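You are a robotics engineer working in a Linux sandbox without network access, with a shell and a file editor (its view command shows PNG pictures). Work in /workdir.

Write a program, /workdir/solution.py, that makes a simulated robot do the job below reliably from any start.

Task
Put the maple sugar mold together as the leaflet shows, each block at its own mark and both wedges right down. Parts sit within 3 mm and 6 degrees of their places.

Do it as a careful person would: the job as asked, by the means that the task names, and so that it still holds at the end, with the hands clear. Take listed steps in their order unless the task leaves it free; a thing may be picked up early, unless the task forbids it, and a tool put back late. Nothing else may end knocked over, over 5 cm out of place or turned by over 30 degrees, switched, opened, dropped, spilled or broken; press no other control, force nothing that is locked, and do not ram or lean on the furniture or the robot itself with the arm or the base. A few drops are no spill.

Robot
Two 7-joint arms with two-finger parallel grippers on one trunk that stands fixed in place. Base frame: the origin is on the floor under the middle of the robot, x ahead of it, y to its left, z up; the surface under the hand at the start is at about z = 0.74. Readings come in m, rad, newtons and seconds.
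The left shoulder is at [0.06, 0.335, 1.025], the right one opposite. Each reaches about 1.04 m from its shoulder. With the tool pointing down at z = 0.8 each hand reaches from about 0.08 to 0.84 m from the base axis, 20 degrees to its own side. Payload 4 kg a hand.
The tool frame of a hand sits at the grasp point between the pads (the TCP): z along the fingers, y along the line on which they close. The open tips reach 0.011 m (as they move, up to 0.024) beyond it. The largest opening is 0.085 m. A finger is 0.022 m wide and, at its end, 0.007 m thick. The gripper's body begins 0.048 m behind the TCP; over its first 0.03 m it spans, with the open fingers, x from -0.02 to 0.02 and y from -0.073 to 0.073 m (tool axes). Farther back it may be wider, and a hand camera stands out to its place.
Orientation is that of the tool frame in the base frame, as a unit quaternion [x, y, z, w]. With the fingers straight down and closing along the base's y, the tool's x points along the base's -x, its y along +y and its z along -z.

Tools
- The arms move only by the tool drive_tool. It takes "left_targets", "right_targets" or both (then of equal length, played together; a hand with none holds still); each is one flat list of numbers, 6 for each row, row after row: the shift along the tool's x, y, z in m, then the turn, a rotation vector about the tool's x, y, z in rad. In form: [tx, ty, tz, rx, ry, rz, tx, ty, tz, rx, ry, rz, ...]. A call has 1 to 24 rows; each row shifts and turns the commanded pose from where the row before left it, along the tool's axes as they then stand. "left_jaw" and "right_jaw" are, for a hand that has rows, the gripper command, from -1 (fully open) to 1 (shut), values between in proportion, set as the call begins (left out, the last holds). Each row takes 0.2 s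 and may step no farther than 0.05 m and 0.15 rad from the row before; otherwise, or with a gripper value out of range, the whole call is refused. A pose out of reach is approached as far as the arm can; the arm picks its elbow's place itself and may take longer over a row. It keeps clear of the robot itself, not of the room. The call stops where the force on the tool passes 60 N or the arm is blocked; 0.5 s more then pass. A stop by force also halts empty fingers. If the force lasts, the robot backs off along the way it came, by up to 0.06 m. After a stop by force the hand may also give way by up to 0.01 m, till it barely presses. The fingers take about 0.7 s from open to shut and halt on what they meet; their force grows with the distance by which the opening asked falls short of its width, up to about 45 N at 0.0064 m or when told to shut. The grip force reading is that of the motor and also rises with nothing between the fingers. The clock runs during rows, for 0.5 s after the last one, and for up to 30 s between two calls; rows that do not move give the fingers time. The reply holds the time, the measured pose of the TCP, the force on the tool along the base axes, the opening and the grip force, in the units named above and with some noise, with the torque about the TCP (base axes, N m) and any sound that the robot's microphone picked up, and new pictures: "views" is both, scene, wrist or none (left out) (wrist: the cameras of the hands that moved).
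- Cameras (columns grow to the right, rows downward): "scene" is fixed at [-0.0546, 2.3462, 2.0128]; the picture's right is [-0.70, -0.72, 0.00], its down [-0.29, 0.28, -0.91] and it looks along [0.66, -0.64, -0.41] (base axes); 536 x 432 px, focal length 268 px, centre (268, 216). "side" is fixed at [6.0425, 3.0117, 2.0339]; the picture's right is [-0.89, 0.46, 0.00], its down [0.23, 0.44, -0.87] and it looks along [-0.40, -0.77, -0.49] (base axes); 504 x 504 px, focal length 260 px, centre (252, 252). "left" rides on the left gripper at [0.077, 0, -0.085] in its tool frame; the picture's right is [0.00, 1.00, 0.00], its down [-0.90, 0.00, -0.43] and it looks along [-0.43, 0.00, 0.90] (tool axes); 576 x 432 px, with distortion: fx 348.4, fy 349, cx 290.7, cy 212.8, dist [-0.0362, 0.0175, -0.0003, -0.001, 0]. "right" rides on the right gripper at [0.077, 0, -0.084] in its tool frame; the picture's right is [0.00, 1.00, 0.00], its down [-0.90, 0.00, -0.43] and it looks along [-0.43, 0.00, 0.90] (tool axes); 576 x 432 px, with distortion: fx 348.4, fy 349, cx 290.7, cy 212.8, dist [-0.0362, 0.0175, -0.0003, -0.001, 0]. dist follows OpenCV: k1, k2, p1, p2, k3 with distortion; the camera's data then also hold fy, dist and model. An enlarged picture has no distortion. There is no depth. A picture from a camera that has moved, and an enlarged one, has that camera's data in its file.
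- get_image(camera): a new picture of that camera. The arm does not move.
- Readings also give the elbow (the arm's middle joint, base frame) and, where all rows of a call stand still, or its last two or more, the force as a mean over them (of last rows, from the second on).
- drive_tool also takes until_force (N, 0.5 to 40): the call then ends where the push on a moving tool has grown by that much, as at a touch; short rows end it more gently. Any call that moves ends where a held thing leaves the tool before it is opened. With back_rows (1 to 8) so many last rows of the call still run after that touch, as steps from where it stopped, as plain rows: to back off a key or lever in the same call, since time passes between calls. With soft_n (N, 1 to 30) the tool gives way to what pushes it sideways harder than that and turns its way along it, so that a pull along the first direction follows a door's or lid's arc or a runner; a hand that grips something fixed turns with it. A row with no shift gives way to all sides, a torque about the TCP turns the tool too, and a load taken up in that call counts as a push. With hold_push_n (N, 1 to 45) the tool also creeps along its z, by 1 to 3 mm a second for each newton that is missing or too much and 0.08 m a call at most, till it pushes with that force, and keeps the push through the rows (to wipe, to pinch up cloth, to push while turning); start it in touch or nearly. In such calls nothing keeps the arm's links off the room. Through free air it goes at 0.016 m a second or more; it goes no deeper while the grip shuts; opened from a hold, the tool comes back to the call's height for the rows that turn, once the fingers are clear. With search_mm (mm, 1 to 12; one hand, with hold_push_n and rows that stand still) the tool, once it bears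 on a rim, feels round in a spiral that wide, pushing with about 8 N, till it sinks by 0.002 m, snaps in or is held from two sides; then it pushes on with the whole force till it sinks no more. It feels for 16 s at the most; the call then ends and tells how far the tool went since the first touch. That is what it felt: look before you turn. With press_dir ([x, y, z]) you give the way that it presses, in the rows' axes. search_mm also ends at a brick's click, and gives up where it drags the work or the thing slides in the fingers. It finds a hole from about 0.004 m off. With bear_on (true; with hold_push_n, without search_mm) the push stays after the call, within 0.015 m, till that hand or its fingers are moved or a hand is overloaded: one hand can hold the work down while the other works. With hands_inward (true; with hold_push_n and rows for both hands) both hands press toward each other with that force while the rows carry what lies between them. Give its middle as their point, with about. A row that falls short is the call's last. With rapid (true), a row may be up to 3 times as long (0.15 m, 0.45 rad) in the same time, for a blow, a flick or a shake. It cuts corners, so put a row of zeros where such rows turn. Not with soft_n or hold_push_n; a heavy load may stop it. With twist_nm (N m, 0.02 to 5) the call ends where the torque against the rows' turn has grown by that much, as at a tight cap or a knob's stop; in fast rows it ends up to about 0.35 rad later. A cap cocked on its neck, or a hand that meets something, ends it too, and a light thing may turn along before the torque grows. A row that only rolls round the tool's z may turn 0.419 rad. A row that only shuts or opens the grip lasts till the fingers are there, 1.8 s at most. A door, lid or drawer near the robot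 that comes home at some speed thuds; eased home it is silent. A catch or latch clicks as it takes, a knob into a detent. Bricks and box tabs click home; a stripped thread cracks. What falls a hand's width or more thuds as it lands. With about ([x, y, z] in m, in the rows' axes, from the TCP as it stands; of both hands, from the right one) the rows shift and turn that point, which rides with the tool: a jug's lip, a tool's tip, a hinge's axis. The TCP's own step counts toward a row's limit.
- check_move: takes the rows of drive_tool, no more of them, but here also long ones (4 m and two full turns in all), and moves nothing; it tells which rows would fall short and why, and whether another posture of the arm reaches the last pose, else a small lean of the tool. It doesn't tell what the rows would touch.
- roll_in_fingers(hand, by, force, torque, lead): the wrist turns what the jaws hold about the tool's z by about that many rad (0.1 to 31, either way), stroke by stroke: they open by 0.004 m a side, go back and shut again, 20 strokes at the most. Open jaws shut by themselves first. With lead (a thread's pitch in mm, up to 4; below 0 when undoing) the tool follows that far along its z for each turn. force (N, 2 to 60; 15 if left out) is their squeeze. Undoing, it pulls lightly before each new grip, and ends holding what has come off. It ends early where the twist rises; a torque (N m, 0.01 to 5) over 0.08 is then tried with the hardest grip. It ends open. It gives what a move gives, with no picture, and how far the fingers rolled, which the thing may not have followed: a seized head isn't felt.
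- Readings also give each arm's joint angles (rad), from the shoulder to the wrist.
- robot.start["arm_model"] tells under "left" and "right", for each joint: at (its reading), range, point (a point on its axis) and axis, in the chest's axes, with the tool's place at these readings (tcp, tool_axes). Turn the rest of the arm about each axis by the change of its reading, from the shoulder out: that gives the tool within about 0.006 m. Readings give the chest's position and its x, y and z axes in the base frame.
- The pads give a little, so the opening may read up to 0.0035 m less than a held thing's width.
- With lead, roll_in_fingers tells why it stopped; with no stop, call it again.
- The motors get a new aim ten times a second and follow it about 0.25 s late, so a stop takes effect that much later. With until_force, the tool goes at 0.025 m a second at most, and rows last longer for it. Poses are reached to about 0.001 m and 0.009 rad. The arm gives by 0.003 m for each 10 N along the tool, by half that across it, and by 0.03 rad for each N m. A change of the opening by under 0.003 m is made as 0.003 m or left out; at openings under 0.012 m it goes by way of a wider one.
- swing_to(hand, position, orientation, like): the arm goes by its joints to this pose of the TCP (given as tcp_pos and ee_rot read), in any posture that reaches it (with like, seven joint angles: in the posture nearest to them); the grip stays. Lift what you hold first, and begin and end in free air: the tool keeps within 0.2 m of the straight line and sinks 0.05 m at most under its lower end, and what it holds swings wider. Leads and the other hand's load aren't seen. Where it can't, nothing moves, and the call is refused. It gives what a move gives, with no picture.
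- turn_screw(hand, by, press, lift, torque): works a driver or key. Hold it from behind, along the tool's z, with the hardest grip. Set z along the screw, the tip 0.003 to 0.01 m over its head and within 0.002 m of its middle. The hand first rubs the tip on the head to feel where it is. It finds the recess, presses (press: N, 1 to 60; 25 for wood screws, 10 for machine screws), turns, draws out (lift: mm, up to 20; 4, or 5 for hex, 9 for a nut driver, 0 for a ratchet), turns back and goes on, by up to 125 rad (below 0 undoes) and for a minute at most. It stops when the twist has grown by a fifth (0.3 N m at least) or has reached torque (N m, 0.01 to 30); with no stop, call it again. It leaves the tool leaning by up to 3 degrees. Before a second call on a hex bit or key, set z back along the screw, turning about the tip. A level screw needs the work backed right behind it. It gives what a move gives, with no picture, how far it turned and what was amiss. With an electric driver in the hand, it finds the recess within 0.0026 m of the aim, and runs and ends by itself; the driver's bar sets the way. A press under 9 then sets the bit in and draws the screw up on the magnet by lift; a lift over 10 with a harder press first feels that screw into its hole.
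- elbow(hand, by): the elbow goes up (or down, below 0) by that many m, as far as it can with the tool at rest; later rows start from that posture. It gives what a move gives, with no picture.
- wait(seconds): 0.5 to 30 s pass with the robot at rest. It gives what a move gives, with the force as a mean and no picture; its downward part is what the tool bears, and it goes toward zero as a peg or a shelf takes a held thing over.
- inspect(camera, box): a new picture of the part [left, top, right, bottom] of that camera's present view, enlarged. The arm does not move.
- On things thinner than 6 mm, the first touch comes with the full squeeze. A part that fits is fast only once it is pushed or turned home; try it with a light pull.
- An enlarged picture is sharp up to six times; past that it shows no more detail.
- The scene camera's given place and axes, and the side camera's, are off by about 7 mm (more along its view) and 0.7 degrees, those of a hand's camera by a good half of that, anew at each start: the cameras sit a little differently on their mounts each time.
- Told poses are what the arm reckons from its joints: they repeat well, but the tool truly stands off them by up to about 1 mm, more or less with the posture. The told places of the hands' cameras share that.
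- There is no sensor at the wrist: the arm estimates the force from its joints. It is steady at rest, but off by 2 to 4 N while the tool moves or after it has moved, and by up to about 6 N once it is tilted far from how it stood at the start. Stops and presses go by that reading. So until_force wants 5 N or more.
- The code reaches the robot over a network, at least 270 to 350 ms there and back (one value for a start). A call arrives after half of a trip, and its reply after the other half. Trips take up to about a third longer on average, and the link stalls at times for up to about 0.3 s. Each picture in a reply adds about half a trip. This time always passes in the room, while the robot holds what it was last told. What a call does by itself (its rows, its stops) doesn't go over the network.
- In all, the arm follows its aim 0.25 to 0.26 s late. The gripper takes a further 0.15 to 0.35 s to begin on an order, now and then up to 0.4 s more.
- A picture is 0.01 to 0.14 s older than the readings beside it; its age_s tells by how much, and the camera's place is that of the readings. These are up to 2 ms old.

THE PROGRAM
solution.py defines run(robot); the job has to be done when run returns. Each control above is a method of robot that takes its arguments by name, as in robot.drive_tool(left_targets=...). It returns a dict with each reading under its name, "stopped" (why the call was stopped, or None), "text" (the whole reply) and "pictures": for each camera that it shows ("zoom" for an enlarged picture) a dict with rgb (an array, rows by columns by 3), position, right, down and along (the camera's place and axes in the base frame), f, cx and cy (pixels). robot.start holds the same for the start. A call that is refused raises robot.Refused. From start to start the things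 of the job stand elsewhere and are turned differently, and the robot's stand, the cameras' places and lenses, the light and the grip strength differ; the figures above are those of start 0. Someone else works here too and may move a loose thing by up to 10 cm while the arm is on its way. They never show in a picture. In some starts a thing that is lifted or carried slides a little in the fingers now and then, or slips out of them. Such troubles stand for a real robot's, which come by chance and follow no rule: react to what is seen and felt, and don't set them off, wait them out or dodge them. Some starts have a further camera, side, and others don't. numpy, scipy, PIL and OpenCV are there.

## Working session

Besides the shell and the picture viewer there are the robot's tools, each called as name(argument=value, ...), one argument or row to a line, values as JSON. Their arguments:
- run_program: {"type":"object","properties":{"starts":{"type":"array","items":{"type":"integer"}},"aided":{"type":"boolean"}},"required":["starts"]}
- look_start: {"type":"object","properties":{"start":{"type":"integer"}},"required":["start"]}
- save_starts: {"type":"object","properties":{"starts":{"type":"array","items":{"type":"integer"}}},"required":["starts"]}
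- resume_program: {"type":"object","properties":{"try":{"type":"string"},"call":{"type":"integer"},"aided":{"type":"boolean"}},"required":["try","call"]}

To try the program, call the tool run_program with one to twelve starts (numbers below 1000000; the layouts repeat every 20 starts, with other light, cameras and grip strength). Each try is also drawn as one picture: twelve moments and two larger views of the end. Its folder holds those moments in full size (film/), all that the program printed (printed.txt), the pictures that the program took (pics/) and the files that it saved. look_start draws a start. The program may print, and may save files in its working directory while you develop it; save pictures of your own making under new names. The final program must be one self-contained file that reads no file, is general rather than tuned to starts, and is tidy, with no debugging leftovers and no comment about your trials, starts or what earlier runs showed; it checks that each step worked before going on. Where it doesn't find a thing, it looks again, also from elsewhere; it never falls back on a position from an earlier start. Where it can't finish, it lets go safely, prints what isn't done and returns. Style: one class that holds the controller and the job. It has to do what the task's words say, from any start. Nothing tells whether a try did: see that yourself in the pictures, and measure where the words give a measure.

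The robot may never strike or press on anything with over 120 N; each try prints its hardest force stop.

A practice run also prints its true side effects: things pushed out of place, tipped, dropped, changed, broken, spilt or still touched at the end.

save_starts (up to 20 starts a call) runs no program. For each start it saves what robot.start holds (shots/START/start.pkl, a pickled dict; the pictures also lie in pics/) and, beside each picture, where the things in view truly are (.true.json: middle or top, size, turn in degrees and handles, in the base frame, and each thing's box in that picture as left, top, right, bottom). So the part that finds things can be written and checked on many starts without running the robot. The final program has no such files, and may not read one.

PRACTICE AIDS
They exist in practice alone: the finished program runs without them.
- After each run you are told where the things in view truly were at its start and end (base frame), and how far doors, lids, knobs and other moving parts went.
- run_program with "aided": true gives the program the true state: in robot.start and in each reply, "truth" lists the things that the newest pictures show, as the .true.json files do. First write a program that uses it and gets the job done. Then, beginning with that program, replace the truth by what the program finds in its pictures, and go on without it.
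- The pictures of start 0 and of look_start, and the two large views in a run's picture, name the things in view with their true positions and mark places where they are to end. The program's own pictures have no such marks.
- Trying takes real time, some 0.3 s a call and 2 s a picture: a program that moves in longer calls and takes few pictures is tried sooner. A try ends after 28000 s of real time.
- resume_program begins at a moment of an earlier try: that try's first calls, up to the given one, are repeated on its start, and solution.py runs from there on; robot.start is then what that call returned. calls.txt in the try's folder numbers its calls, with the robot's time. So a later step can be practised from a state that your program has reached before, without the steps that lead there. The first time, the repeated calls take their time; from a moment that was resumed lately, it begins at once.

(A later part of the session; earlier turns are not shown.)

```bash
cd /workdir && sed -n 1,430p src/e_job.py
```

```text
# ---------------------------------------------------------------- the job

TABLE = 0.74                    # about the table's height; it is measured at the base
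HOVER = 0.07                    # from this far behind a grasp the hand looks at the part
PARKED = {hand: shift(0.38, 0.42 * way, 1.02) @ turn('z', 1.2 * way) @ DOWN for hand, way in HANDS.items()}
OTHER = {'left': 'right', 'right': 'left'}

# Survey views for the left hand, mirrored for the right: aim x and y, distance, and heading and lean in degrees.
TOURS = [
    [(0.60, 0.34, 0.43, 12, 22), (0.60, 0.0, 0.40, -12, 34), (0.59, 0.0, 0.38, 35, 12), (0.58, 0.0, 0.36, 85, 25),
     (0.60, 0.33, 0.42, 70, 30)],
    [(0.44, 0.32, 0.40, 20, 5), (0.72, 0.46, 0.36, 15, 25), (0.70, 0.06, 0.36, -20, 28), (0.44, 0.0, 0.36, -50, 25),
     (0.42, 0.0, 0.34, 120, 12), (0.52, 0.44, 0.40, 110, 20)],
]


class MoldBuilder:
    """Finds the parts with the hand cameras and sets them into the mold, one by one, looking at every step.

    A step that goes wrong raises RuntimeError; the job then backs off, looks round and takes it up again.
    """

    def __init__(self, robot):
        self.robot, self.tool = robot, {}
        self.note(robot.start)
        pictures = robot.start['pictures']
        self.told_mount = {hand: inverse(self.tool[hand]) @ self.camera_pose(pictures[hand]) for hand in HANDS}
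        self.mount, self.picture_size = dict(self.told_mount), pictures['left']['rgb'].shape[:2]
        self.aim, self.held, self.active = dict(self.tool), dict.fromkeys(HANDS), 'right'
        self.things, self.steps = [], leaflet_steps()
        self.table, self.outline = TABLE, None
        self.mold_lost, self.base_moves, self.trouble_spot, self.setbacks = True, 0, None, 0
        self.rng, self.done = np.random.default_rng(0), False

    # ------------------------------------------------------------ what is known

    @property
    def base(self):
        return next((thing for thing in self.things if thing.kind == 'base'), None)

    def add(self, kind, pose):
        self.things.append(Record(kind=kind, shape=SHAPES[kind], pose=pose, seat=None))

    def forget(self, thing):
        self.things = [other for other in self.things if other is not thing]

    def at_seat(self, name):
        return next((thing for thing in self.things if thing.seat and thing.seat.name == name), None)

    def open_seats(self):
        """The empty seats of the first step that is not finished."""
        empty = ([seat for seat in step if not self.at_seat(seat.name)] for step in self.steps)
        return next(filter(None, empty), [])

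    def mold(self):
        return [self.base, *(thing for thing in self.things if thing.seat)] if self.base else []

    def mold_shape(self):
        into = inverse(self.base.pose)
        return joined('mold', [(thing.shape, into @ thing.pose) for thing in self.mold()])

    def loose(self):
        """The things that are neither part of the mold nor in a hand."""
        taken = (*self.mold(), *self.held.values())
        return [thing for thing in self.things if not any(thing is other for other in taken)]

    def bodies(self, *left_out):
        """Everything that stands on the table, as pairs of shape and pose."""
        return [(thing.shape, thing.pose) for thing in self.mold() + self.loose()
                if not any(thing is other for other in left_out)]

    def carried(self, hand):
        thing = self.held[hand]
        return [(thing.shape, thing.pose)] if thing else []

    def hand_body(self, hand):
        return [(hand_at(self.gap(hand)).whole, self.tool[hand])]

    def missing(self):
        counts = {kind: count - sum(thing.kind == kind for thing in self.things) for kind, count in STOCK.items()}
        return {kind: count for kind, count in counts.items() if count}

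    def move_mold(self, pose):
        """Notes a new pose of the base, and so of all that sits on it."""
        change = pose @ inverse(self.base.pose)
        for thing in self.mold():
            thing.pose = change @ thing.pose

    def seat_pose(self, seat):
        """Where the seat is now, going by the parts that it fits into."""
        pose = self.base.pose @ seat.pose
        mates = filter(None, map(self.at_seat, seat.mates))
        twists = [twist_between(pose, mate.pose @ inverse(mate.seat.pose) @ seat.pose) for mate in mates]
        return nudged(pose, np.mean(twists, 0)) if twists else pose

    def offset_from(self, seat, thing):
        """How far the thing's corners stand off the seat, along the base's axes, in the nearest of its like poses."""
        places = apply(self.seat_pose(seat), thing.shape.corners)
        offsets = [(apply(thing.pose @ same, thing.shape.corners) - places) @ self.base.pose[:3, :3]
                   for same in SYMMETRIES[thing.kind]]
        return min(offsets, key=lambda offset: np.abs(offset).sum())

    def sits_in(self, seat, thing):
        offset = self.offset_from(seat, thing)
        return offset[:, 2].mean() < 0.002 and np.abs(offset).max() < 0.004

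    def started_part(self):
        """A loose part that stands in its seat and only wants pressing home, and that seat."""
        for thing, seat in itertools.product(self.loose(), self.open_seats()):
            if seat.release and seat.kind == thing.kind:
                offset = np.abs(self.offset_from(seat, thing))
                if offset[:, :2].mean(0).max() < 0.005 and offset.max() < seat.release + 0.012:
                    return thing, seat
        return None

    def room_for_hand(self, pose, gap, others):
        hand = hand_at(gap).whole
        return min(room_around(hand, pose, others), apply(pose, hand.corners)[:, 2].min() - self.table)

    def room_to_edge(self, shape, pose):
        """How far the shape keeps from the table's edge."""
        return -(apply(pose, shape.corners)[:, :2] @ self.outline[:, :2].T + self.outline[:, 2]).max()

    # ------------------------------------------------------------ moving

    def note(self, reply):
        self.readings = reply
        for hand in HANDS:
            rotation = Rotation.from_quat(reply[f'{hand}_ee_rot']).as_matrix()
            self.tool[hand] = pose_of(reply[f'{hand}_tcp_pos'], rotation)

    def gap(self, hand):
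        return self.readings[f'{hand}_finger_gap']

    def check_holds(self):
        """Moves the held things along with the hands, and makes sure that they are still there."""
        for hand, thing in self.held.items():
            if thing:
                thing.pose = self.tool[hand] @ thing.grip
                if self.gap(hand) < thing.width - 0.0045:
                    self.held[hand], self.active = None, hand
                    self.forget(thing)
                    raise RuntimeError(f'the {thing.kind} slipped out of the {hand} hand')

    def drive(self, hand, poses, gap=None, **options):
        """Drives through the poses until something stops it."""
        self.active, rows = hand, rows_through([self.aim[hand], *poses])
        if gap is not None:
            options[f'{hand}_jaw'] = float(np.clip(1 - 2 * gap / WIDEST, -1, 1))
        for first in range(0, len(rows), 24):
            options[f'{hand}_targets'] = np.ravel(rows[first:first + 24]).tolist()
            self.note(self.robot.drive_tool(**options))
            self.follow_aim(hand, poses[:first + 24][-1])
            self.check_holds()
            if self.readings['stopped']:
                return

    def follow_aim(self, hand, asked):
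        """Keeps track of the commanded pose, from which rows count; the tool itself scatters round it."""
        error = twist_between(asked, self.tool[hand])
        lost = self.readings['stopped'] or np.linalg.norm(error[:3]) > 0.004
        self.aim[hand] = nudged(asked, error * (1 if lost else 0.2))

    def set_gap(self, hand, gap):
        self.drive(hand, [self.aim[hand]], gap)

    def settle(self, hand, target):
        """Goes gently to a nearby pose."""
        for _ in range(2):
            self.drive(hand, glide(self.aim[hand], target, step=0.012, swivel=0.05))
            if apart(self.tool[hand], target)[0] < 0.0015:
                return

    def feel_toward(self, hand, target, force, step=0.002):
        """Moves straight toward the target until something pushes back, and tells how far it still is."""
        self.drive(hand, glide(self.aim[hand], target, step=step), until_force=force)
        return apart(self.tool[hand], target)[0]

    def feel_round(self, hand):
        """Feels round for the opening on whose rim the held part stands, and pushes it in."""
        down = -self.tool[hand][2, :3]
        self.drive(hand, [self.aim[hand]], hold_push_n=10, search_mm=2.5, press_dir=down.tolist())
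        self.aim[hand] = self.tool[hand]

    def wound(self, hand, corners, step=0.04, swivel=0.14):
        """Poses through the corners, each stretch turning the way round that keeps the last joint in its range."""
        roll, start, poses = self.readings[f'{hand}_joint angles'][6], self.tool[hand], []
        for end in corners:
            swing = wrapped(bearing(hand, end) - bearing(hand, start))
            spins = wrapped(heading(end) - heading(start)) + 2 * np.pi * np.array([0, -1, 1])
            rolls = roll - HANDS[hand] * (spins - swing)
            best = np.argmin(0.15 * np.abs(spins) + 3 * np.maximum(np.abs(rolls) - 2.9, 0))
            poses += glide(start, end, spins[best], step, swivel)
            roll, start = rolls[best], end
        return poses

    def in_reach(self, hand, corners):
        rows = rows_through([self.aim[hand], *self.wound(hand, corners, 0.3, 1.0)])
        try:
            reply = self.robot.check_move(**{f'{hand}_targets': np.ravel(rows[:24]).tolist()})
        except self.robot.Refused:
            return True
        return 'fall short' not in reply['text']

    def travel(self, hand, target, gap=None):
        """Goes to the target by the lowest way on which the hand and what it holds keep clear of everything."""
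        start, thing = self.tool[hand], self.held[hand]
        others = self.bodies() + self.hand_body(OTHER[hand]) + self.carried(OTHER[hand])
        opening = max(self.gap(hand), gap or 0)

        def room(pose):
            least = self.room_for_hand(pose, opening, others)
            if thing:
                lowest = apply(pose @ thing.grip, thing.shape.corners)[:, 2].min() - self.table
                least = min(least, lowest, room_around(thing.shape, pose @ thing.grip, others))
            return least

        def aloft(pose, height, inward):
            pose = raised(pose, max(height - pose[2, 3], 0))
            wrist = wrist_from(hand, pose)
            spare = np.hypot(*wrist[:2]) - np.sqrt(max((ARM_LENGTH - 0.008) ** 2 - wrist[2] ** 2, 0.1))
            return raised(pose, -max(spare, inward), unit(wrist * [1, 1, 0])) if height > 0 else pose

        needed, best = min(0.015, 0.9 * room(start), 0.9 * room(target)), (-np.inf, None)
        for inward, height in itertools.product((0, 0.06, 0.15), (0, *(self.table + np.arange(0.07, 0.32, 0.02)))):
            poses = self.wound(hand, [aloft(start, height, inward), aloft(target, height, inward), target])
            least = min(map(room, poses))
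            if least > best[0]:
                best = least, poses
            if least >= needed:
                break
        if best[0] < min(needed, 0.002) - 0.002:
            raise RuntimeError(f'there is no clear way for the {hand} hand')
        self.drive(hand, best[1], gap)
        distance, angle = apart(self.tool[hand], target)
        if distance > 0.02 or angle > 0.15:
            raise RuntimeError(f'the {hand} hand did not get where it should: {self.readings["stopped"]}')

    def back_off(self, hand, distance):
        """Draws an empty hand back along its fingers, and lifts a full one straight up."""
        tool = self.tool[hand]
        target = raised(tool, distance) if self.held[hand] else tool @ shift(z=-distance)
        self.drive(hand, glide(self.aim[hand], target, step=0.012))

    def park(self, hand):
        if apart(self.tool[hand], PARKED[hand])[0] > 0.03:
            self.travel(hand, PARKED[hand])

    # ------------------------------------------------------------ looking over the table

    @staticmethod
    def camera_pose(picture):
        axes = np.array([picture['right'], picture['down'], picture['along']]).T
        return pose_of(picture['position'], Rotation.from_matrix(axes).as_matrix())

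    def picture(self, hand):
        """A picture from the hand at rest. The camera's told axes give the tool's turn more finely than the readings."""
        self.note(self.robot.wait(seconds=0.5))
        picture = self.robot.inspect(camera=hand, box=[0, 0, *self.picture_size[::-1]])['pictures']['zoom']
        tool = self.tool[hand]
        tool[:3, :3] = self.camera_pose(picture)[:3, :3] @ self.told_mount[hand][:3, :3].T
        self.check_holds()
        return Record(image=cv2.GaussianBlur(picture['rgb'].astype(np.float32), (0, 0), 0.7), shares=None,
                      hand=hand, tool=tool, hand_bodies=[(hand_at(self.gap(hand)).jaws, tool)],
                      camera=tool @ self.mount[hand], focal=picture['f'],
                      centre=np.array([picture['cx'], picture['cy']]) - 0.5)

    def viewpoint(self, hand, point, distance, yaw, lean):
        """The tool pose from which the hand's camera looks at the point."""
        camera = shift(*point) @ turn('z', yaw) @ turn('y', -lean) @ DOWN @ turn('z', np.pi / 2) @ shift(z=-distance)
        return camera @ inverse(self.mount[hand])

    def look_from(self, hand, pose):
        self.park(OTHER[hand])
        self.travel(hand, pose, None if self.held[hand] else WIDEST)
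        view = self.picture(hand)
        view.hand_bodies += self.carried(hand)
        return view

    def survey(self, views=()):
        """Looks over the table, from further places if need be, until every part is accounted for."""
        views = list(views)
        for stations in TOURS:
            for (hand, way), (x, y, distance, yaw, lean) in itertools.product(reversed(HANDS.items()), stations):
                aim = np.array([x, y * way, self.table]) + self.rng.normal(size=3) * (0.015, 0.015, 0) * bool(self.setbacks)
                views.append(self.look_from(hand, self.viewpoint(hand, aim, distance, yaw * way * DEG, lean * DEG)))
            self.take_stock(views, (0.2, -0.72), (1.05, 0.72), 0.02 + 0.04 * bool(self.setbacks))
            if not self.mold_lost and not set(self.missing()) - set(FITTINGS):
                return

    def look_round(self, spot):
        """Looks closely at a spot on the table from several sides, and takes stock there."""
        point = np.array([*spot[:2], self.table + 0.02])
        hand = min(HANDS, key=lambda hand: np.linalg.norm(point - SHOULDER[hand]) + 0.25 * bool(self.held[hand]))
        ahead, others, views = np.arctan2(*(point - SHOULDER[hand])[1::-1]), self.bodies(), []
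        for swing in np.array([-55, 0, 55]) * DEG * HANDS[hand]:
            poses = [self.viewpoint(hand, point, distance, ahead + share * swing, lean * DEG)
                     for share in (1, 0.6, 0.3) for lean in ((28, 38) if swing else (8, 18, 28, 40))
                     for distance in (0.32, 0.27)]
            for pose in poses:
                if np.isfinite(strain(hand, pose)) and self.room_for_hand(pose, WIDEST, others) > 0.025:
                    views.append(self.look_from(hand, pose))
                    break
        if views:
            self.take_stock(views, point[:2] - 0.22, point[:2] + 0.22, 0.07)
        return views

    def take_stock(self, views, low, high, headroom):
        """Checks the known things against the views, and searches them for the rest between two corners."""
        def search_space():
            return colour_space(views, (*low, self.table + 0.002), (*high, self.table + 0.07 + headroom), headroom)

        def in_view(shape, pose):
            return sum(share_in_view(view, shape, pose) for view in views) > 1.5

        space = search_space()
        if not self.base:
            for pose in find(views, space, SHAPES['base'], 1, []):
                self.set_up(views, pose)
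                space = search_space()
        elif self.mold_lost or in_view(self.base.shape, self.base.pose):
            self.find_mold(views, space)
        if self.mold_lost:
            return
        for thing in self.mold()[1:]:
            if self.seen_seated(best_views(views, thing.shape, thing.pose, 3), thing, thing.seat) is False:
                thing.seat = None
        for thing in self.loose():
            if in_view(thing.shape, thing.pose):
                fit = best_fit(views, thing.shape, thing.pose, self.bodies(thing))
                if fit.merit > 0.6:
                    thing.pose = fit.pose
                elif thing.kind not in FITTINGS:
                    self.forget(thing)
        for kind, count in self.missing().items():
            for pose in find(views, space, SHAPES[kind], count, self.bodies()):
                self.add(kind, pose)
        for seat in itertools.chain(*self.steps):
            for thing in self.loose():
                if seat.kind == thing.kind and self.sits_in(seat, thing):
                    self.mark_seated(thing, seat)

    def set_up(self, views, base):
        """Learns the cameras' true mounts from the views of the base, and the table's height and outline."""
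        twists, base = calibrate(views, base, TABLE)
        self.mount = {hand: nudged(self.mount[hand], twists[hand]) for hand in HANDS}
        for view in views:
            view.camera = view.tool @ self.mount[view.hand]
        self.add('base', base)
        self.table, self.outline, self.mold_lost = base[2, 3], table_outline(views, base[2, 3]), False

    def find_mold(self, views, space):
        shape, others = self.mold_shape(), self.bodies(*self.mold())
        fit = best_fit(views, shape, levelled(self.base.pose), others)
        poses = [fit.pose] if fit.merit > 0.5 else find(views, space, shape, 1, others)
        self.mold_lost = not poses
        for pose in poses:
            self.move_mold(pose)

    def mark_seated(self, thing, seat):
        thing.pose, thing.seat = self.seat_pose(seat), seat

    def seen_seated(self, views, thing, seat):
        """Whether the views show the thing in the seat; None where they show too little of it."""
        spread = [0.001, 0.001, 0.003, 0.01, 0.01, 0.01]
        fit = fit_pose(views, thing.shape, self.seat_pose(seat), spread, self.bodies(thing))
        if fit.count < 50 * len(views):
            return None
        return fit.support > 0.62 and self.sits_in(seat, Record(kind=thing.kind, shape=thing.shape, pose=fit.pose))

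    # ------------------------------------------------------------ close looks

    def see_thing(self, view, thing, slack, others):
        """Finds a thing again near where it was, and tells the turn by which it had been mistaken."""
        shape, depth = thing.shape, slack / 2 + 0.0005
        fits = [fit_pose([view], shape, thing.pose, [wide, wide, depth, 5 * depth, 5 * depth, 12 * wide], others)
                for wide in sorted({0.002, slack})]
        best, mistake = max(fits, key=lambda fit: fit.support), np.eye(4)
        for twin in look_alikes(shape, thing.pose) if slack > 0.003 else ():
            fit = fit_pose([view], shape, best.pose @ inverse(mistake) @ twin, [0.002] * 3 + [0.02] * 3, others)
            if fit.support > best.support + 0.03 and fit.count > 0.7 * best.count:
                best, mistake = fit, twin
        if best.support < 0.5:
            raise RuntimeError(f'the {thing.kind} is not where it was')
        thing.pose = best.pose
        return mistake

    def see_held(self, view, thing):
        """Measures how the thing lies in the fingers, searching ever farther if it has slid."""
        others, pads = self.bodies(), shift(z=tip_depth(thing.width) - 0.007)
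        best = kept = fit_pose([view], thing.shape, view.tool @ thing.grip, [0.0015] * 3 + [0.02] * 3, others)

        def merit(fit):
            return fit.support + 0.04 * (fit is kept) - min(0.6 * apart(kept.pose, fit.pose)[1], 0.2)

        for good, slides in ((0.8, itertools.product((0,), (0, 0.005), (0, -7, 7, -15, 15))),
                             (0.6, itertools.product((0, -0.008, 0.008), (0, 0.007, 0.014), range(-45, 46, 10)))):
            if best.support < good:
                guesses = (view.tool @ shift(x, 0, z) @ pads @ turn('y', angle * DEG) @ inverse(pads) @ thing.grip
                           for x, z, angle in slides)
                fits = [fit_pose([view], thing.shape, guess, [0.003] * 3 + [0.04] * 3, others) for guess in guesses]
                fits = [fit for fit in fits if fit.count > 0.5 * kept.count]
                best = max([best, *fits], key=merit)
        if best.support < 0.4:
            raise RuntimeError(f'the {thing.kind} cannot be made out in the hand')
        thing.pose, thing.grip = best.pose, inverse(view.tool) @ best.pose

    def see_mold(self, view, seat=None):
        """Finds the mold as a whole, and then the parts that the seat fits into."""
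        mold, whole, guess = self.mold(), self.mold_shape(), levelled(self.base.pose)
        others = self.bodies(*mold) + self.carried(view.hand)
        fit = fit_pose([view], whole, guess, [0.002] * 3 + [0.003, 0.003, 0.012], others)
        if fit.support < 0.7:
            wider = fit_pose([view], whole, guess, [0.006, 0.006, 0.002, 0.003, 0.003, 0.04], others)
            fit = max(fit, wider, key=lambda each: each.support)
        if fit.support < 0.45:
            raise RuntimeError('the mold is not where it was')
        self.move_mold(fit.pose)
        for mate in filter(None, map(self.at_seat, seat.mates if seat else ())):
            rest = self.bodies(mate) + self.carried(view.hand)
            fit = fit_pose([view], mate.shape, self.seat_pose(mate.seat), [0.0006] * 2 + [0.0002, 0.002, 0.002, 0.004], rest)
            if fit.support < 0.55 and fit.count > 100:
                raise RuntimeError(f'the {mate.seat.name} is out of its seat')
            mate.pose = fit.pose

    # ------------------------------------------------------------ planning
    # A station is a pose of a part at which a hand takes it or leaves it. A plan is a grasp that suits some stations.
```

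```bash
cd /workdir && sed -n 431,860p src/e_job.py
```

```text
    def pick_station(self, thing):
        return Record(pose=thing.pose, lift=0.6 * HOVER, plays=(0.011, 0.007, 0.004), margin=None, cost=0)

    def seat_stations(self, thing):
        return [Record(pose=self.seat_pose(seat) @ same, lift=seat.gates[0, 0] + 0.02, plays=(0.005, 0.003),
                       margin=None, cost=0, seat=seat, same=same)
                for seat in self.open_seats() if seat.kind == thing.kind for same in SYMMETRIES[thing.kind]]

    def table_stations(self, thing):
        """Random places on the table, the nearer and the more upright the better."""
        stations = []
        for resting, _ in itertools.product(RESTINGS, range(250)):
            x, y, yaw = self.rng.uniform((0.32, -0.5, -np.pi), (0.72, 0.5, np.pi))
            corners = apply(resting, thing.shape.corners)
            pose = shift(x, y, self.table - corners[:, 2].min()) @ turn('z', yaw) @ resting
            cost = 3 * apart(pose, thing.pose)[0] + 2 * (1 - resting[2, 2]) + 20 * np.ptp(corners[:, 2])
            if self.room_to_edge(thing.shape, pose) > 0.05:
                stations.append(Record(pose=pose, lift=0.03, plays=(0.006, 0.003), margin=0.02, cost=cost))
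        return stations

    def options(self, thing, *stations):
        """Plans for the thing that are within the arms' range at these stations. A held thing keeps its grasp."""
        hands = [hand for hand in HANDS if self.held[hand] is thing]
        if hands:
            grasps = Record(poses=inverse(thing.grip)[None], widths=[thing.width], costs=np.zeros(1))
            return self.plans_with(thing, grasps, hands, stations)
        return self.plans_with(thing, grasps_for(thing.kind), HANDS, stations)

    def plans_with(self, thing, grasps, hands, stations):
        plans = []
        for hand in hands:
            cost = grasps.costs + self.rng.random(len(grasps.costs)) * min(self.setbacks, 3) * 0.4
            for station in stations:
                tools = station.pose @ grasps.poses
                effort = (strain(hand, tools) + strain(hand, raised(tools, station.lift))) / 2 + station.cost
                cost = cost + np.where((tools[:, 2, 2] < -0.55) & (np.abs(tools[:, 2, 1]) < 0.55), effort, np.inf)
            plans += [Record(cost=cost[index], hand=hand, thing=thing, stations=stations, openings=None,
                             grasp=grasps.poses[index], width=grasps.widths[index])
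                      for index in np.argsort(cost)[:400] if np.isfinite(cost[index])]
        return plans

    def make_room(self, plan):
        """Chooses how far to open at each station. Tight room adds to the plan's cost, and none makes it infinite."""
        thing, others, plan.openings = plan.thing, self.bodies(plan.thing), []
        least = -0.001 if thing is self.held[plan.hand] else 0.001
        for hand in (hand_at(plan.width).unpadded, hand_at(plan.width + 0.008).whole):
            if room_around(hand, plan.grasp, [(thing.shape, np.eye(4))]) < 0.002 + least:
                plan.cost = np.inf
        for station in plan.stations:
            tool = station.pose @ plan.grasp
            if station.margin and room_around(thing.shape, station.pose, others) < station.margin:
                plan.cost = np.inf
            shut = self.room_for_hand(tool, plan.width, others) if np.isfinite(plan.cost) else -1
            if shut < least:
                plan.cost = np.inf
                return
            rooms = {play: min(shut, *(self.room_for_hand(tool @ shift(z=-back), plan.width + 2 * play, others)
                                       for back in (0, 0.02)))
                     for play in station.plays if plan.width + 2 * play < WIDEST}
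            play = max(rooms, key=lambda play: min(rooms[play], 0.004) + 0.3 * play)
            tight = 400 * max(0.0045 - rooms[play], 0) + 30 * (station.plays[0] - play)
            plan.cost += tight if rooms[play] >= least else np.inf
            plan.openings.append(plan.width + 2 * play)

    def choose(self, plans):
        """The cheapest plan that has room for the hand and that the arm can follow."""
        queue = [(plan.cost, index) for index, plan in enumerate(plans)]
        heapq.heapify(queue)
        asked = 0
        while queue and asked < 12:
            index = heapq.heappop(queue)[1]
            plan = plans[index]
            if plan.openings is None:
                self.make_room(plan)
                if np.isfinite(plan.cost):
                    heapq.heappush(queue, (plan.cost, index))
                continue
            self.park(OTHER[plan.hand])
            asked += 1
            corners = [raised(station.pose @ plan.grasp, height)
                       for station in plan.stations for height in (station.lift, 0, station.lift)]
            if self.in_reach(plan.hand, corners[:-1]):
                return plan
        return None

    def plan_pass(self, thing, givers):
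        """One of the givers' plans, a plan of the other hand that suits a seat, and the thing's pose as they meet."""
        takers = [plan for station in self.seat_stations(thing)
                  for plan in self.plans_with(thing, grasps_for(thing.kind), HANDS, [station])]
        if not givers or not takers:
            return None
        pairs = self.rng.integers((len(givers), len(takers)), size=(20000, 2))
        pairs = [(givers[one], takers[other]) for one, other in np.unique(pairs, axis=0)]
        pairs = [(giver, taker) for giver, taker in pairs if giver.hand != taker.hand]
        pairs.sort(key=lambda pair: pair[0].cost + pair[1].cost + 2 * self.rng.random())
        for giver, taker in pairs[:4000]:
            if not np.isfinite(giver.cost + taker.cost):
                continue
            giving, taking = (hand_at(plan.width + 0.014).whole for plan in (giver, taker))
            if room_around(giving, giver.grasp, [(taking, taker.grasp)], 0.011) < 0.01:
                continue
            for plan in (giver, taker):
                if plan.openings is None:
                    self.make_room(plan)
            meeting = self.meeting_pose(giver, taker) if np.isfinite(giver.cost + taker.cost) else None
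            if meeting is not None:
                return giver, taker, meeting
        return None

    def meeting_pose(self, giver, taker):
        """A pose in the air, low over free table, at which both hands hold the thing at ease."""
        shape, count, others = giver.thing.shape, 8000, self.bodies(giver.thing)
        poses = np.tile(np.eye(4), (count, 1, 1))
        poses[:, :3, :3] = Rotation.from_quat(self.rng.normal(size=(count, 4))).as_matrix()
        middles = self.rng.uniform((0.4, -0.25, self.table + 0.07), (0.66, 0.25, self.table + 0.2), (count, 3))
        poses[:, :3, 3] = middles - poses[:, :3, :3] @ shape.middle
        cost = 8 * middles[:, 2] + (np.abs(apply(inverse(self.base.pose), middles)[:, :2]) < (0.17, 0.1)).all(1)
        for plan in (giver, taker):
            tools = poses @ plan.grasp
            own_side = HANDS[plan.hand] * (wrist_from(plan.hand, tools) + SHOULDER[plan.hand] - middles)[:, 1]
            cost = cost + (strain(plan.hand, tools) + strain(plan.hand, tools @ shift(z=-HOVER))) / 2
            cost = cost + 30 * np.maximum(0.14 - own_side, 0)
        for pose in poses[np.argsort(cost)[:min(40, np.isfinite(cost).sum())]]:
            rooms = [self.room_for_hand(pose @ plan.grasp @ shift(z=-back), plan.width + 0.014, others)
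                     for plan in (giver, taker) for back in (0, HOVER)]
            if min(*rooms, room_around(shape, pose, others), apply(pose, shape.corners)[:, 2].min() - self.table) > 0.02:
                return pose
        return None

    # ------------------------------------------------------------ picking and placing

    def hover_over(self, plan, opening, others):
        """Goes to where the hand sees the thing between its open jaws, and tells the turn by which it was mistaken."""
        poses = [plan.thing.pose @ plan.grasp @ shift(z=-share * HOVER) for share in (1, 0.8, 0.6)]
        self.travel(plan.hand, next((pose for pose in poses if np.isfinite(strain(plan.hand, pose))), poses[-1]), opening)
        return self.see_thing(self.picture(plan.hand), plan.thing, 0.006, others)

    def close_on(self, plan, others):
        """Lines the jaws up by sight, feels forward and shuts them on the thing."""
        hand, thing, opening = plan.hand, plan.thing, self.gap(plan.hand)
        self.settle(hand, thing.pose @ plan.grasp @ shift(z=-0.03))
        self.see_thing(self.picture(hand), thing, 0.002, others)
        target = thing.pose @ plan.grasp
        self.settle(hand, target @ shift(z=-0.03))
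        if self.feel_toward(hand, target, 9, 0.004) > 0.003:
            raise RuntimeError(f'the fingers met something on the way to the {thing.kind}')
        self.set_gap(hand, 0)
        if abs(self.gap(hand) - plan.width + 0.001) > 0.003:
            self.set_gap(hand, opening)
            raise RuntimeError(f'the jaws did not close on the {thing.kind} as they should')
        thing.grip = inverse(self.tool[hand]) @ target @ inverse(plan.grasp)
        thing.grip[1, 3] = inverse(plan.grasp)[1, 3]
        thing.width, thing.troubles, self.held[hand] = plan.width, 0, thing

    def grasp(self, plan):
        """Grips a thing that lies on the table. Tells False if a close look shows that the plan no longer suits it."""
        others, expected = self.bodies(plan.thing), plan.thing.pose
        self.hover_over(plan, plan.openings[0], others)
        distance, angle = apart(expected, plan.thing.pose)
        if distance > 0.005 or angle > 0.12:
            return False
        self.close_on(plan, others)
        return True

    def lift(self, hand):
        """Lifts the held thing till it is free, and looks how it lies in the fingers."""
        thing, height = self.held[hand], 0.012
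        while height < 0.1 and room_around(thing.shape, raised(thing.pose, height), self.bodies()) < 0.006:
            height += 0.006
        self.drive(hand, glide(self.aim[hand], raised(self.aim[hand], height), step=0.008))
        self.see_held(self.picture(hand), thing)

    def let_go(self, hand, gap):
        self.held[hand] = None
        self.set_gap(hand, gap)
        self.back_off(hand, 0.06)

    def fetch(self):
        """Picks up a part for an open seat: in a hold that suits the seat if there is one, else in any hold."""
        wanted = [thing for thing in self.loose() if self.seat_stations(thing)]
        if not wanted:
            raise RuntimeError(f'no part for the {self.open_seats()[0].name} is to be seen')
        mold = [(self.mold_shape(), self.base.pose)]
        wanted = [thing for thing in wanted if room_around(thing.shape, thing.pose, mold) < 0.004] or wanted
        plan = self.choose([plan for thing in wanted for station in self.seat_stations(thing)
                            for plan in self.options(thing, self.pick_station(thing), station)])
        for thing in wanted if not plan else ():
            picks = self.options(thing, self.pick_station(thing))
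            passing = self.plan_pass(thing, picks)
            plan = passing and self.choose([passing[0]]) or self.choose([pick for pick in picks if pick.cost < np.inf])
            if plan:
                break
        if not plan:
            raise RuntimeError(f'the {wanted[0].kind} cannot be gripped where it lies')
        if self.grasp(plan):
            self.lift(plan.hand)

    def deliver(self, hand):
        """Sets the held part into a seat. If the hold suits none, the other hand takes it, or it is put down."""
        thing = self.held[hand]
        if thing.troubles < 2:
            plan = self.choose([plan for station in self.seat_stations(thing) for plan in self.options(thing, station)])
            if plan:
                return self.set_in(plan)
            passing = self.plan_pass(thing, self.options(thing))
            if passing:
                return self.hand_over(*passing)
        self.put_down(hand)

    def hand_over(self, giver, taker, meeting):
        thing = giver.thing
        self.park(taker.hand)
        self.travel(giver.hand, meeting @ giver.grasp)
        self.see_held(self.picture(giver.hand), thing)
        others = self.bodies() + self.hand_body(giver.hand)
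        mistake = self.hover_over(taker, taker.width + 0.016, others)
        taker.grasp, thing.grip = inverse(mistake) @ taker.grasp, inverse(self.tool[giver.hand]) @ thing.pose
        self.close_on(taker, others)
        self.let_go(giver.hand, giver.width + 0.012)
        self.park(giver.hand)
        self.see_held(self.picture(taker.hand), thing)

    def put_down(self, hand):
        """Sets the held thing on a free part of the table."""
        thing = self.held[hand]
        plan = self.choose([plan for station in self.table_stations(thing) for plan in self.options(thing, station)])
        if not plan:
            raise RuntimeError(f'there is no place to put the {thing.kind} down')
        target = plan.stations[0].pose @ plan.grasp
        self.travel(hand, raised(target, 0.03))
        self.feel_toward(hand, raised(target, -0.006), 7, 0.004)
        self.let_go(hand, plan.openings[0])
        self.trouble_spot = thing.pose[:3, 3]

    def lay_down(self, hand):
        """Lowers the held thing where it is until it bears on something, and lets go."""
        self.feel_toward(hand, raised(self.aim[hand], self.table - self.aim[hand][2, 3]), 7, 0.005)
        self.let_go(hand, self.gap(hand) + 0.01)

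    def sight(self, hand, seat):
        view = self.picture(hand)
        self.see_held(view, self.held[hand])
        self.see_mold(view, seat)

    def insert(self, hand, seat):
        """Lowers the held part through the seat's gates, lining it up by sight at each and feeling its way down."""
        thing, (push, proud) = self.held[hand], FITS[seat.kind]

        def tool_for(height, x=0, y=0):
            return shift(*self.base.pose[:3, :3] @ (x, y, height)) @ self.seat_pose(seat) @ inverse(thing.grip)

        def reached(floor):
            self.sight(hand, seat)
            heights = self.offset_from(seat, thing)[:, 2]
            return heights.mean() < max(floor, 0) + proud and np.ptp(heights) < 0.004

        self.travel(hand, tool_for(seat.gates[0, 0] + 0.018, *seat.gates[0, 1:]))
        self.sight(hand, seat)
        floors = [*(seat.gates[1:, 0] + 0.004), seat.release or -0.002 - push / 4000]
        for (height, *aside), floor in zip(seat.gates, floors):
            for number in range(3):
                if number or height == seat.gates[0, 0]:
                    self.settle(hand, tool_for(height + 0.006, *aside))
                    self.sight(hand, seat)
                above, below = tool_for(height + 0.004, *aside), tool_for(height - 0.0041, *aside)
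                self.settle(hand, above)
                way = swayed(glide(above, below, step=0.00025), self.base.pose[:3, 0])
                self.drive(hand, way + glide(below, tool_for(floor, *aside), step=0.002), until_force=push)
                if reached(floor):
                    break
                if seat.kind not in ('yoke', 'wedge'):
                    self.feel_round(hand)
                    if reached(floor):
                        break
            else:
                raise RuntimeError(f'the {seat.name} does not go in')

    def set_in(self, plan):
        """Sets the held part into the plan's seat and lets go."""
        hand, thing, (station,) = plan.hand, plan.thing, plan.stations
        thing.grip, thing.pose = thing.grip @ station.same, thing.pose @ station.same
        self.insert(hand, station.seat)
        self.let_go(hand, plan.openings[0])
        if not station.seat.release:
            self.check_seat(hand, thing, station.seat)

    def press_home(self, thing, seat):
        """Presses a part that stands in its seat right down with the shut fingertips."""
        plan = self.choose(self.options(thing, self.pick_station(thing)))
        if not plan:
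            raise RuntimeError(f'the {seat.name} cannot be reached')

        def on_top(height):
            top = apply(self.seat_pose(seat), (0, 0, thing.shape.high[2] + height))
            return pose_of(top, (thing.pose @ plan.grasp)[:3, :3]) @ shift(z=-tip_depth(0))

        self.travel(plan.hand, on_top(0.06), 0)
        self.see_mold(self.picture(plan.hand), seat)
        self.settle(plan.hand, on_top(seat.release + 0.012))
        self.feel_toward(plan.hand, on_top(-0.006), 15)
        self.back_off(plan.hand, 0.06)
        self.set_gap(plan.hand, 0.05)
        self.check_seat(plan.hand, thing, seat)

    def check_seat(self, hand, thing, seat):
        view = self.picture(hand)
        self.see_mold(view, seat)
        if not self.seen_seated([view], thing, seat):
            raise RuntimeError(f'the {seat.name} does not sit right')
        self.mark_seated(thing, seat)
        self.setbacks = 0

    # ------------------------------------------------------------ the base

    def base_strain(self, pose):
        """How far the seats would lie beyond easy reach of the hands on their parts' sides, with the base so."""
        worst = 0.0
        for seat in itertools.chain(*self.steps):
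            side = np.mean([thing.pose[1, 3] for thing in self.things if thing.kind == seat.kind] or [0])
            offset = (pose @ seat.pose)[:2, 3] - SHOULDER['left' if side > 0 else 'right'][:2]
            worst = max(worst, np.linalg.norm(offset) - 0.67)
        return worst

    def draw_base_near(self):
        """Slides the base by its end wall to where all its seats are within easy reach."""
        base, start, others = self.base, self.base.pose, self.bodies(*self.mold())
        needed = min(0.012, room_around(base.shape, start, others) - 0.001)
        self.base_moves += 1

        def clear(one, other):
            return all(room_around(base.shape, pose, others) > needed for pose in glide(one, other, None, 0.02, 0.1))

        def somewhere(middle, spread):
            x, y, yaw = self.rng.normal(middle, spread)
            return nudged(start, [x - start[0, 3], y - start[1, 3], 0, 0, 0, yaw])

        ends = [somewhere((0.48, 0.0, 0), (0.06, 0.05, 0.4)) for _ in range(800)]
        ends = [end for end in ends if self.base_strain(end) <= 0 and self.room_to_edge(base.shape, end) > 0.025]
        ends.sort(key=lambda end: np.dot(apart(start, end), (1, 0.1)))
        ends = [end for end in ends if room_around(base.shape, end, others) > 0.02][:25]
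        stops = [start] + [somewhere((start[0, 3] - 0.05, start[1, 3], 0), (0.05, 0.015, 0.25)) for _ in range(60)]
        ways = ((stop, end) for stop in stops if clear(start, stop) for end in ends if clear(stop, end))
        for stop, end in itertools.islice(ways, 6):
            goal = Record(pose=end, lift=0.04, plays=(0.005, 0.003), margin=None, cost=0)
            plan = self.choose(self.options(base, self.pick_station(base), goal))
            if plan:
                if self.grasp(plan):
                    self.slide_base(plan, [stop, end])
                return

    def slide_base(self, plan, corners):
        hand, base = plan.hand, self.base
        tools = [self.aim[hand], *(corner @ inverse(base.pose) @ self.aim[hand] for corner in corners)]
        try:
            self.held[hand] = None
            self.drive(hand, [pose for ends in zip(tools, tools[1:]) for pose in glide(*ends, None, 0.01, 0.04)])
        finally:
            self.move_mold(self.tool[hand] @ base.grip)
            self.let_go(hand, plan.openings[1])
        self.see_mold(self.picture(hand))

    # ------------------------------------------------------------ the whole job

    def recover(self):
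        """Backs off from where something went wrong, and looks until everything is accounted for again."""
        spot, self.trouble_spot = self.trouble_spot, None
        for hand in (self.active, OTHER[self.active]):
            if self.tool[hand][2, 3] < self.table + 0.13:
                self.back_off(hand, 0.06)
        views = self.look_round(spot) if self.base else []
        if self.mold_lost or set(self.missing()) - set(FITTINGS):
            self.survey(views)

    def advance(self):
        """Does what the state of things calls for next."""
        holders = [hand for hand in HANDS if self.held[hand]]
        if self.trouble_spot is not None:
            self.recover()
        elif self.mold_lost:
            self.survey()
            if self.mold_lost:
                raise RuntimeError('the base is not to be seen')
        elif holders:
            self.deliver(holders[0])
        elif not self.open_seats():
            self.done = bool(self.look_round(self.base.pose[:3, 3])) and not self.mold_lost and not self.open_seats()
        elif self.started_part():
            self.press_home(*self.started_part())
        elif len(self.mold()) == 1 and self.base_moves < 3 and self.base_strain(self.base.pose) > 0.015:
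            self.draw_base_near()
        else:
            self.fetch()

    def clear_hands(self):
        """Puts down whatever is still held, and draws both hands away."""
        for hand in (self.active, OTHER[self.active]):
            for step in (self.put_down, self.lay_down, self.park):
                if self.held[hand] or step == self.park:
                    with suppress(RuntimeError, self.robot.Refused):
                        step(hand)

    def build(self):
        for _ in range(120):
            if self.done or self.setbacks > 6:
                break
            try:
                self.advance()
            except (RuntimeError, self.robot.Refused) as trouble:
                print(f'Setback: {trouble}.')
                self.setbacks += 1
                self.trouble_spot = (self.tool[self.active] @ shift(z=0.03))[:3, 3]
                for thing in filter(None, self.held.values()):
                    thing.troubles += 1
        self.clear_hands()
        empty = [seat.name for seat in itertools.chain(*self.steps) if not self.at_seat(seat.name)]
        print('The mold is put together.' if self.done else f'Not done: {", ".join(empty) or "the last check"}.')


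def run(robot):
    MoldBuilder(robot).build()
```

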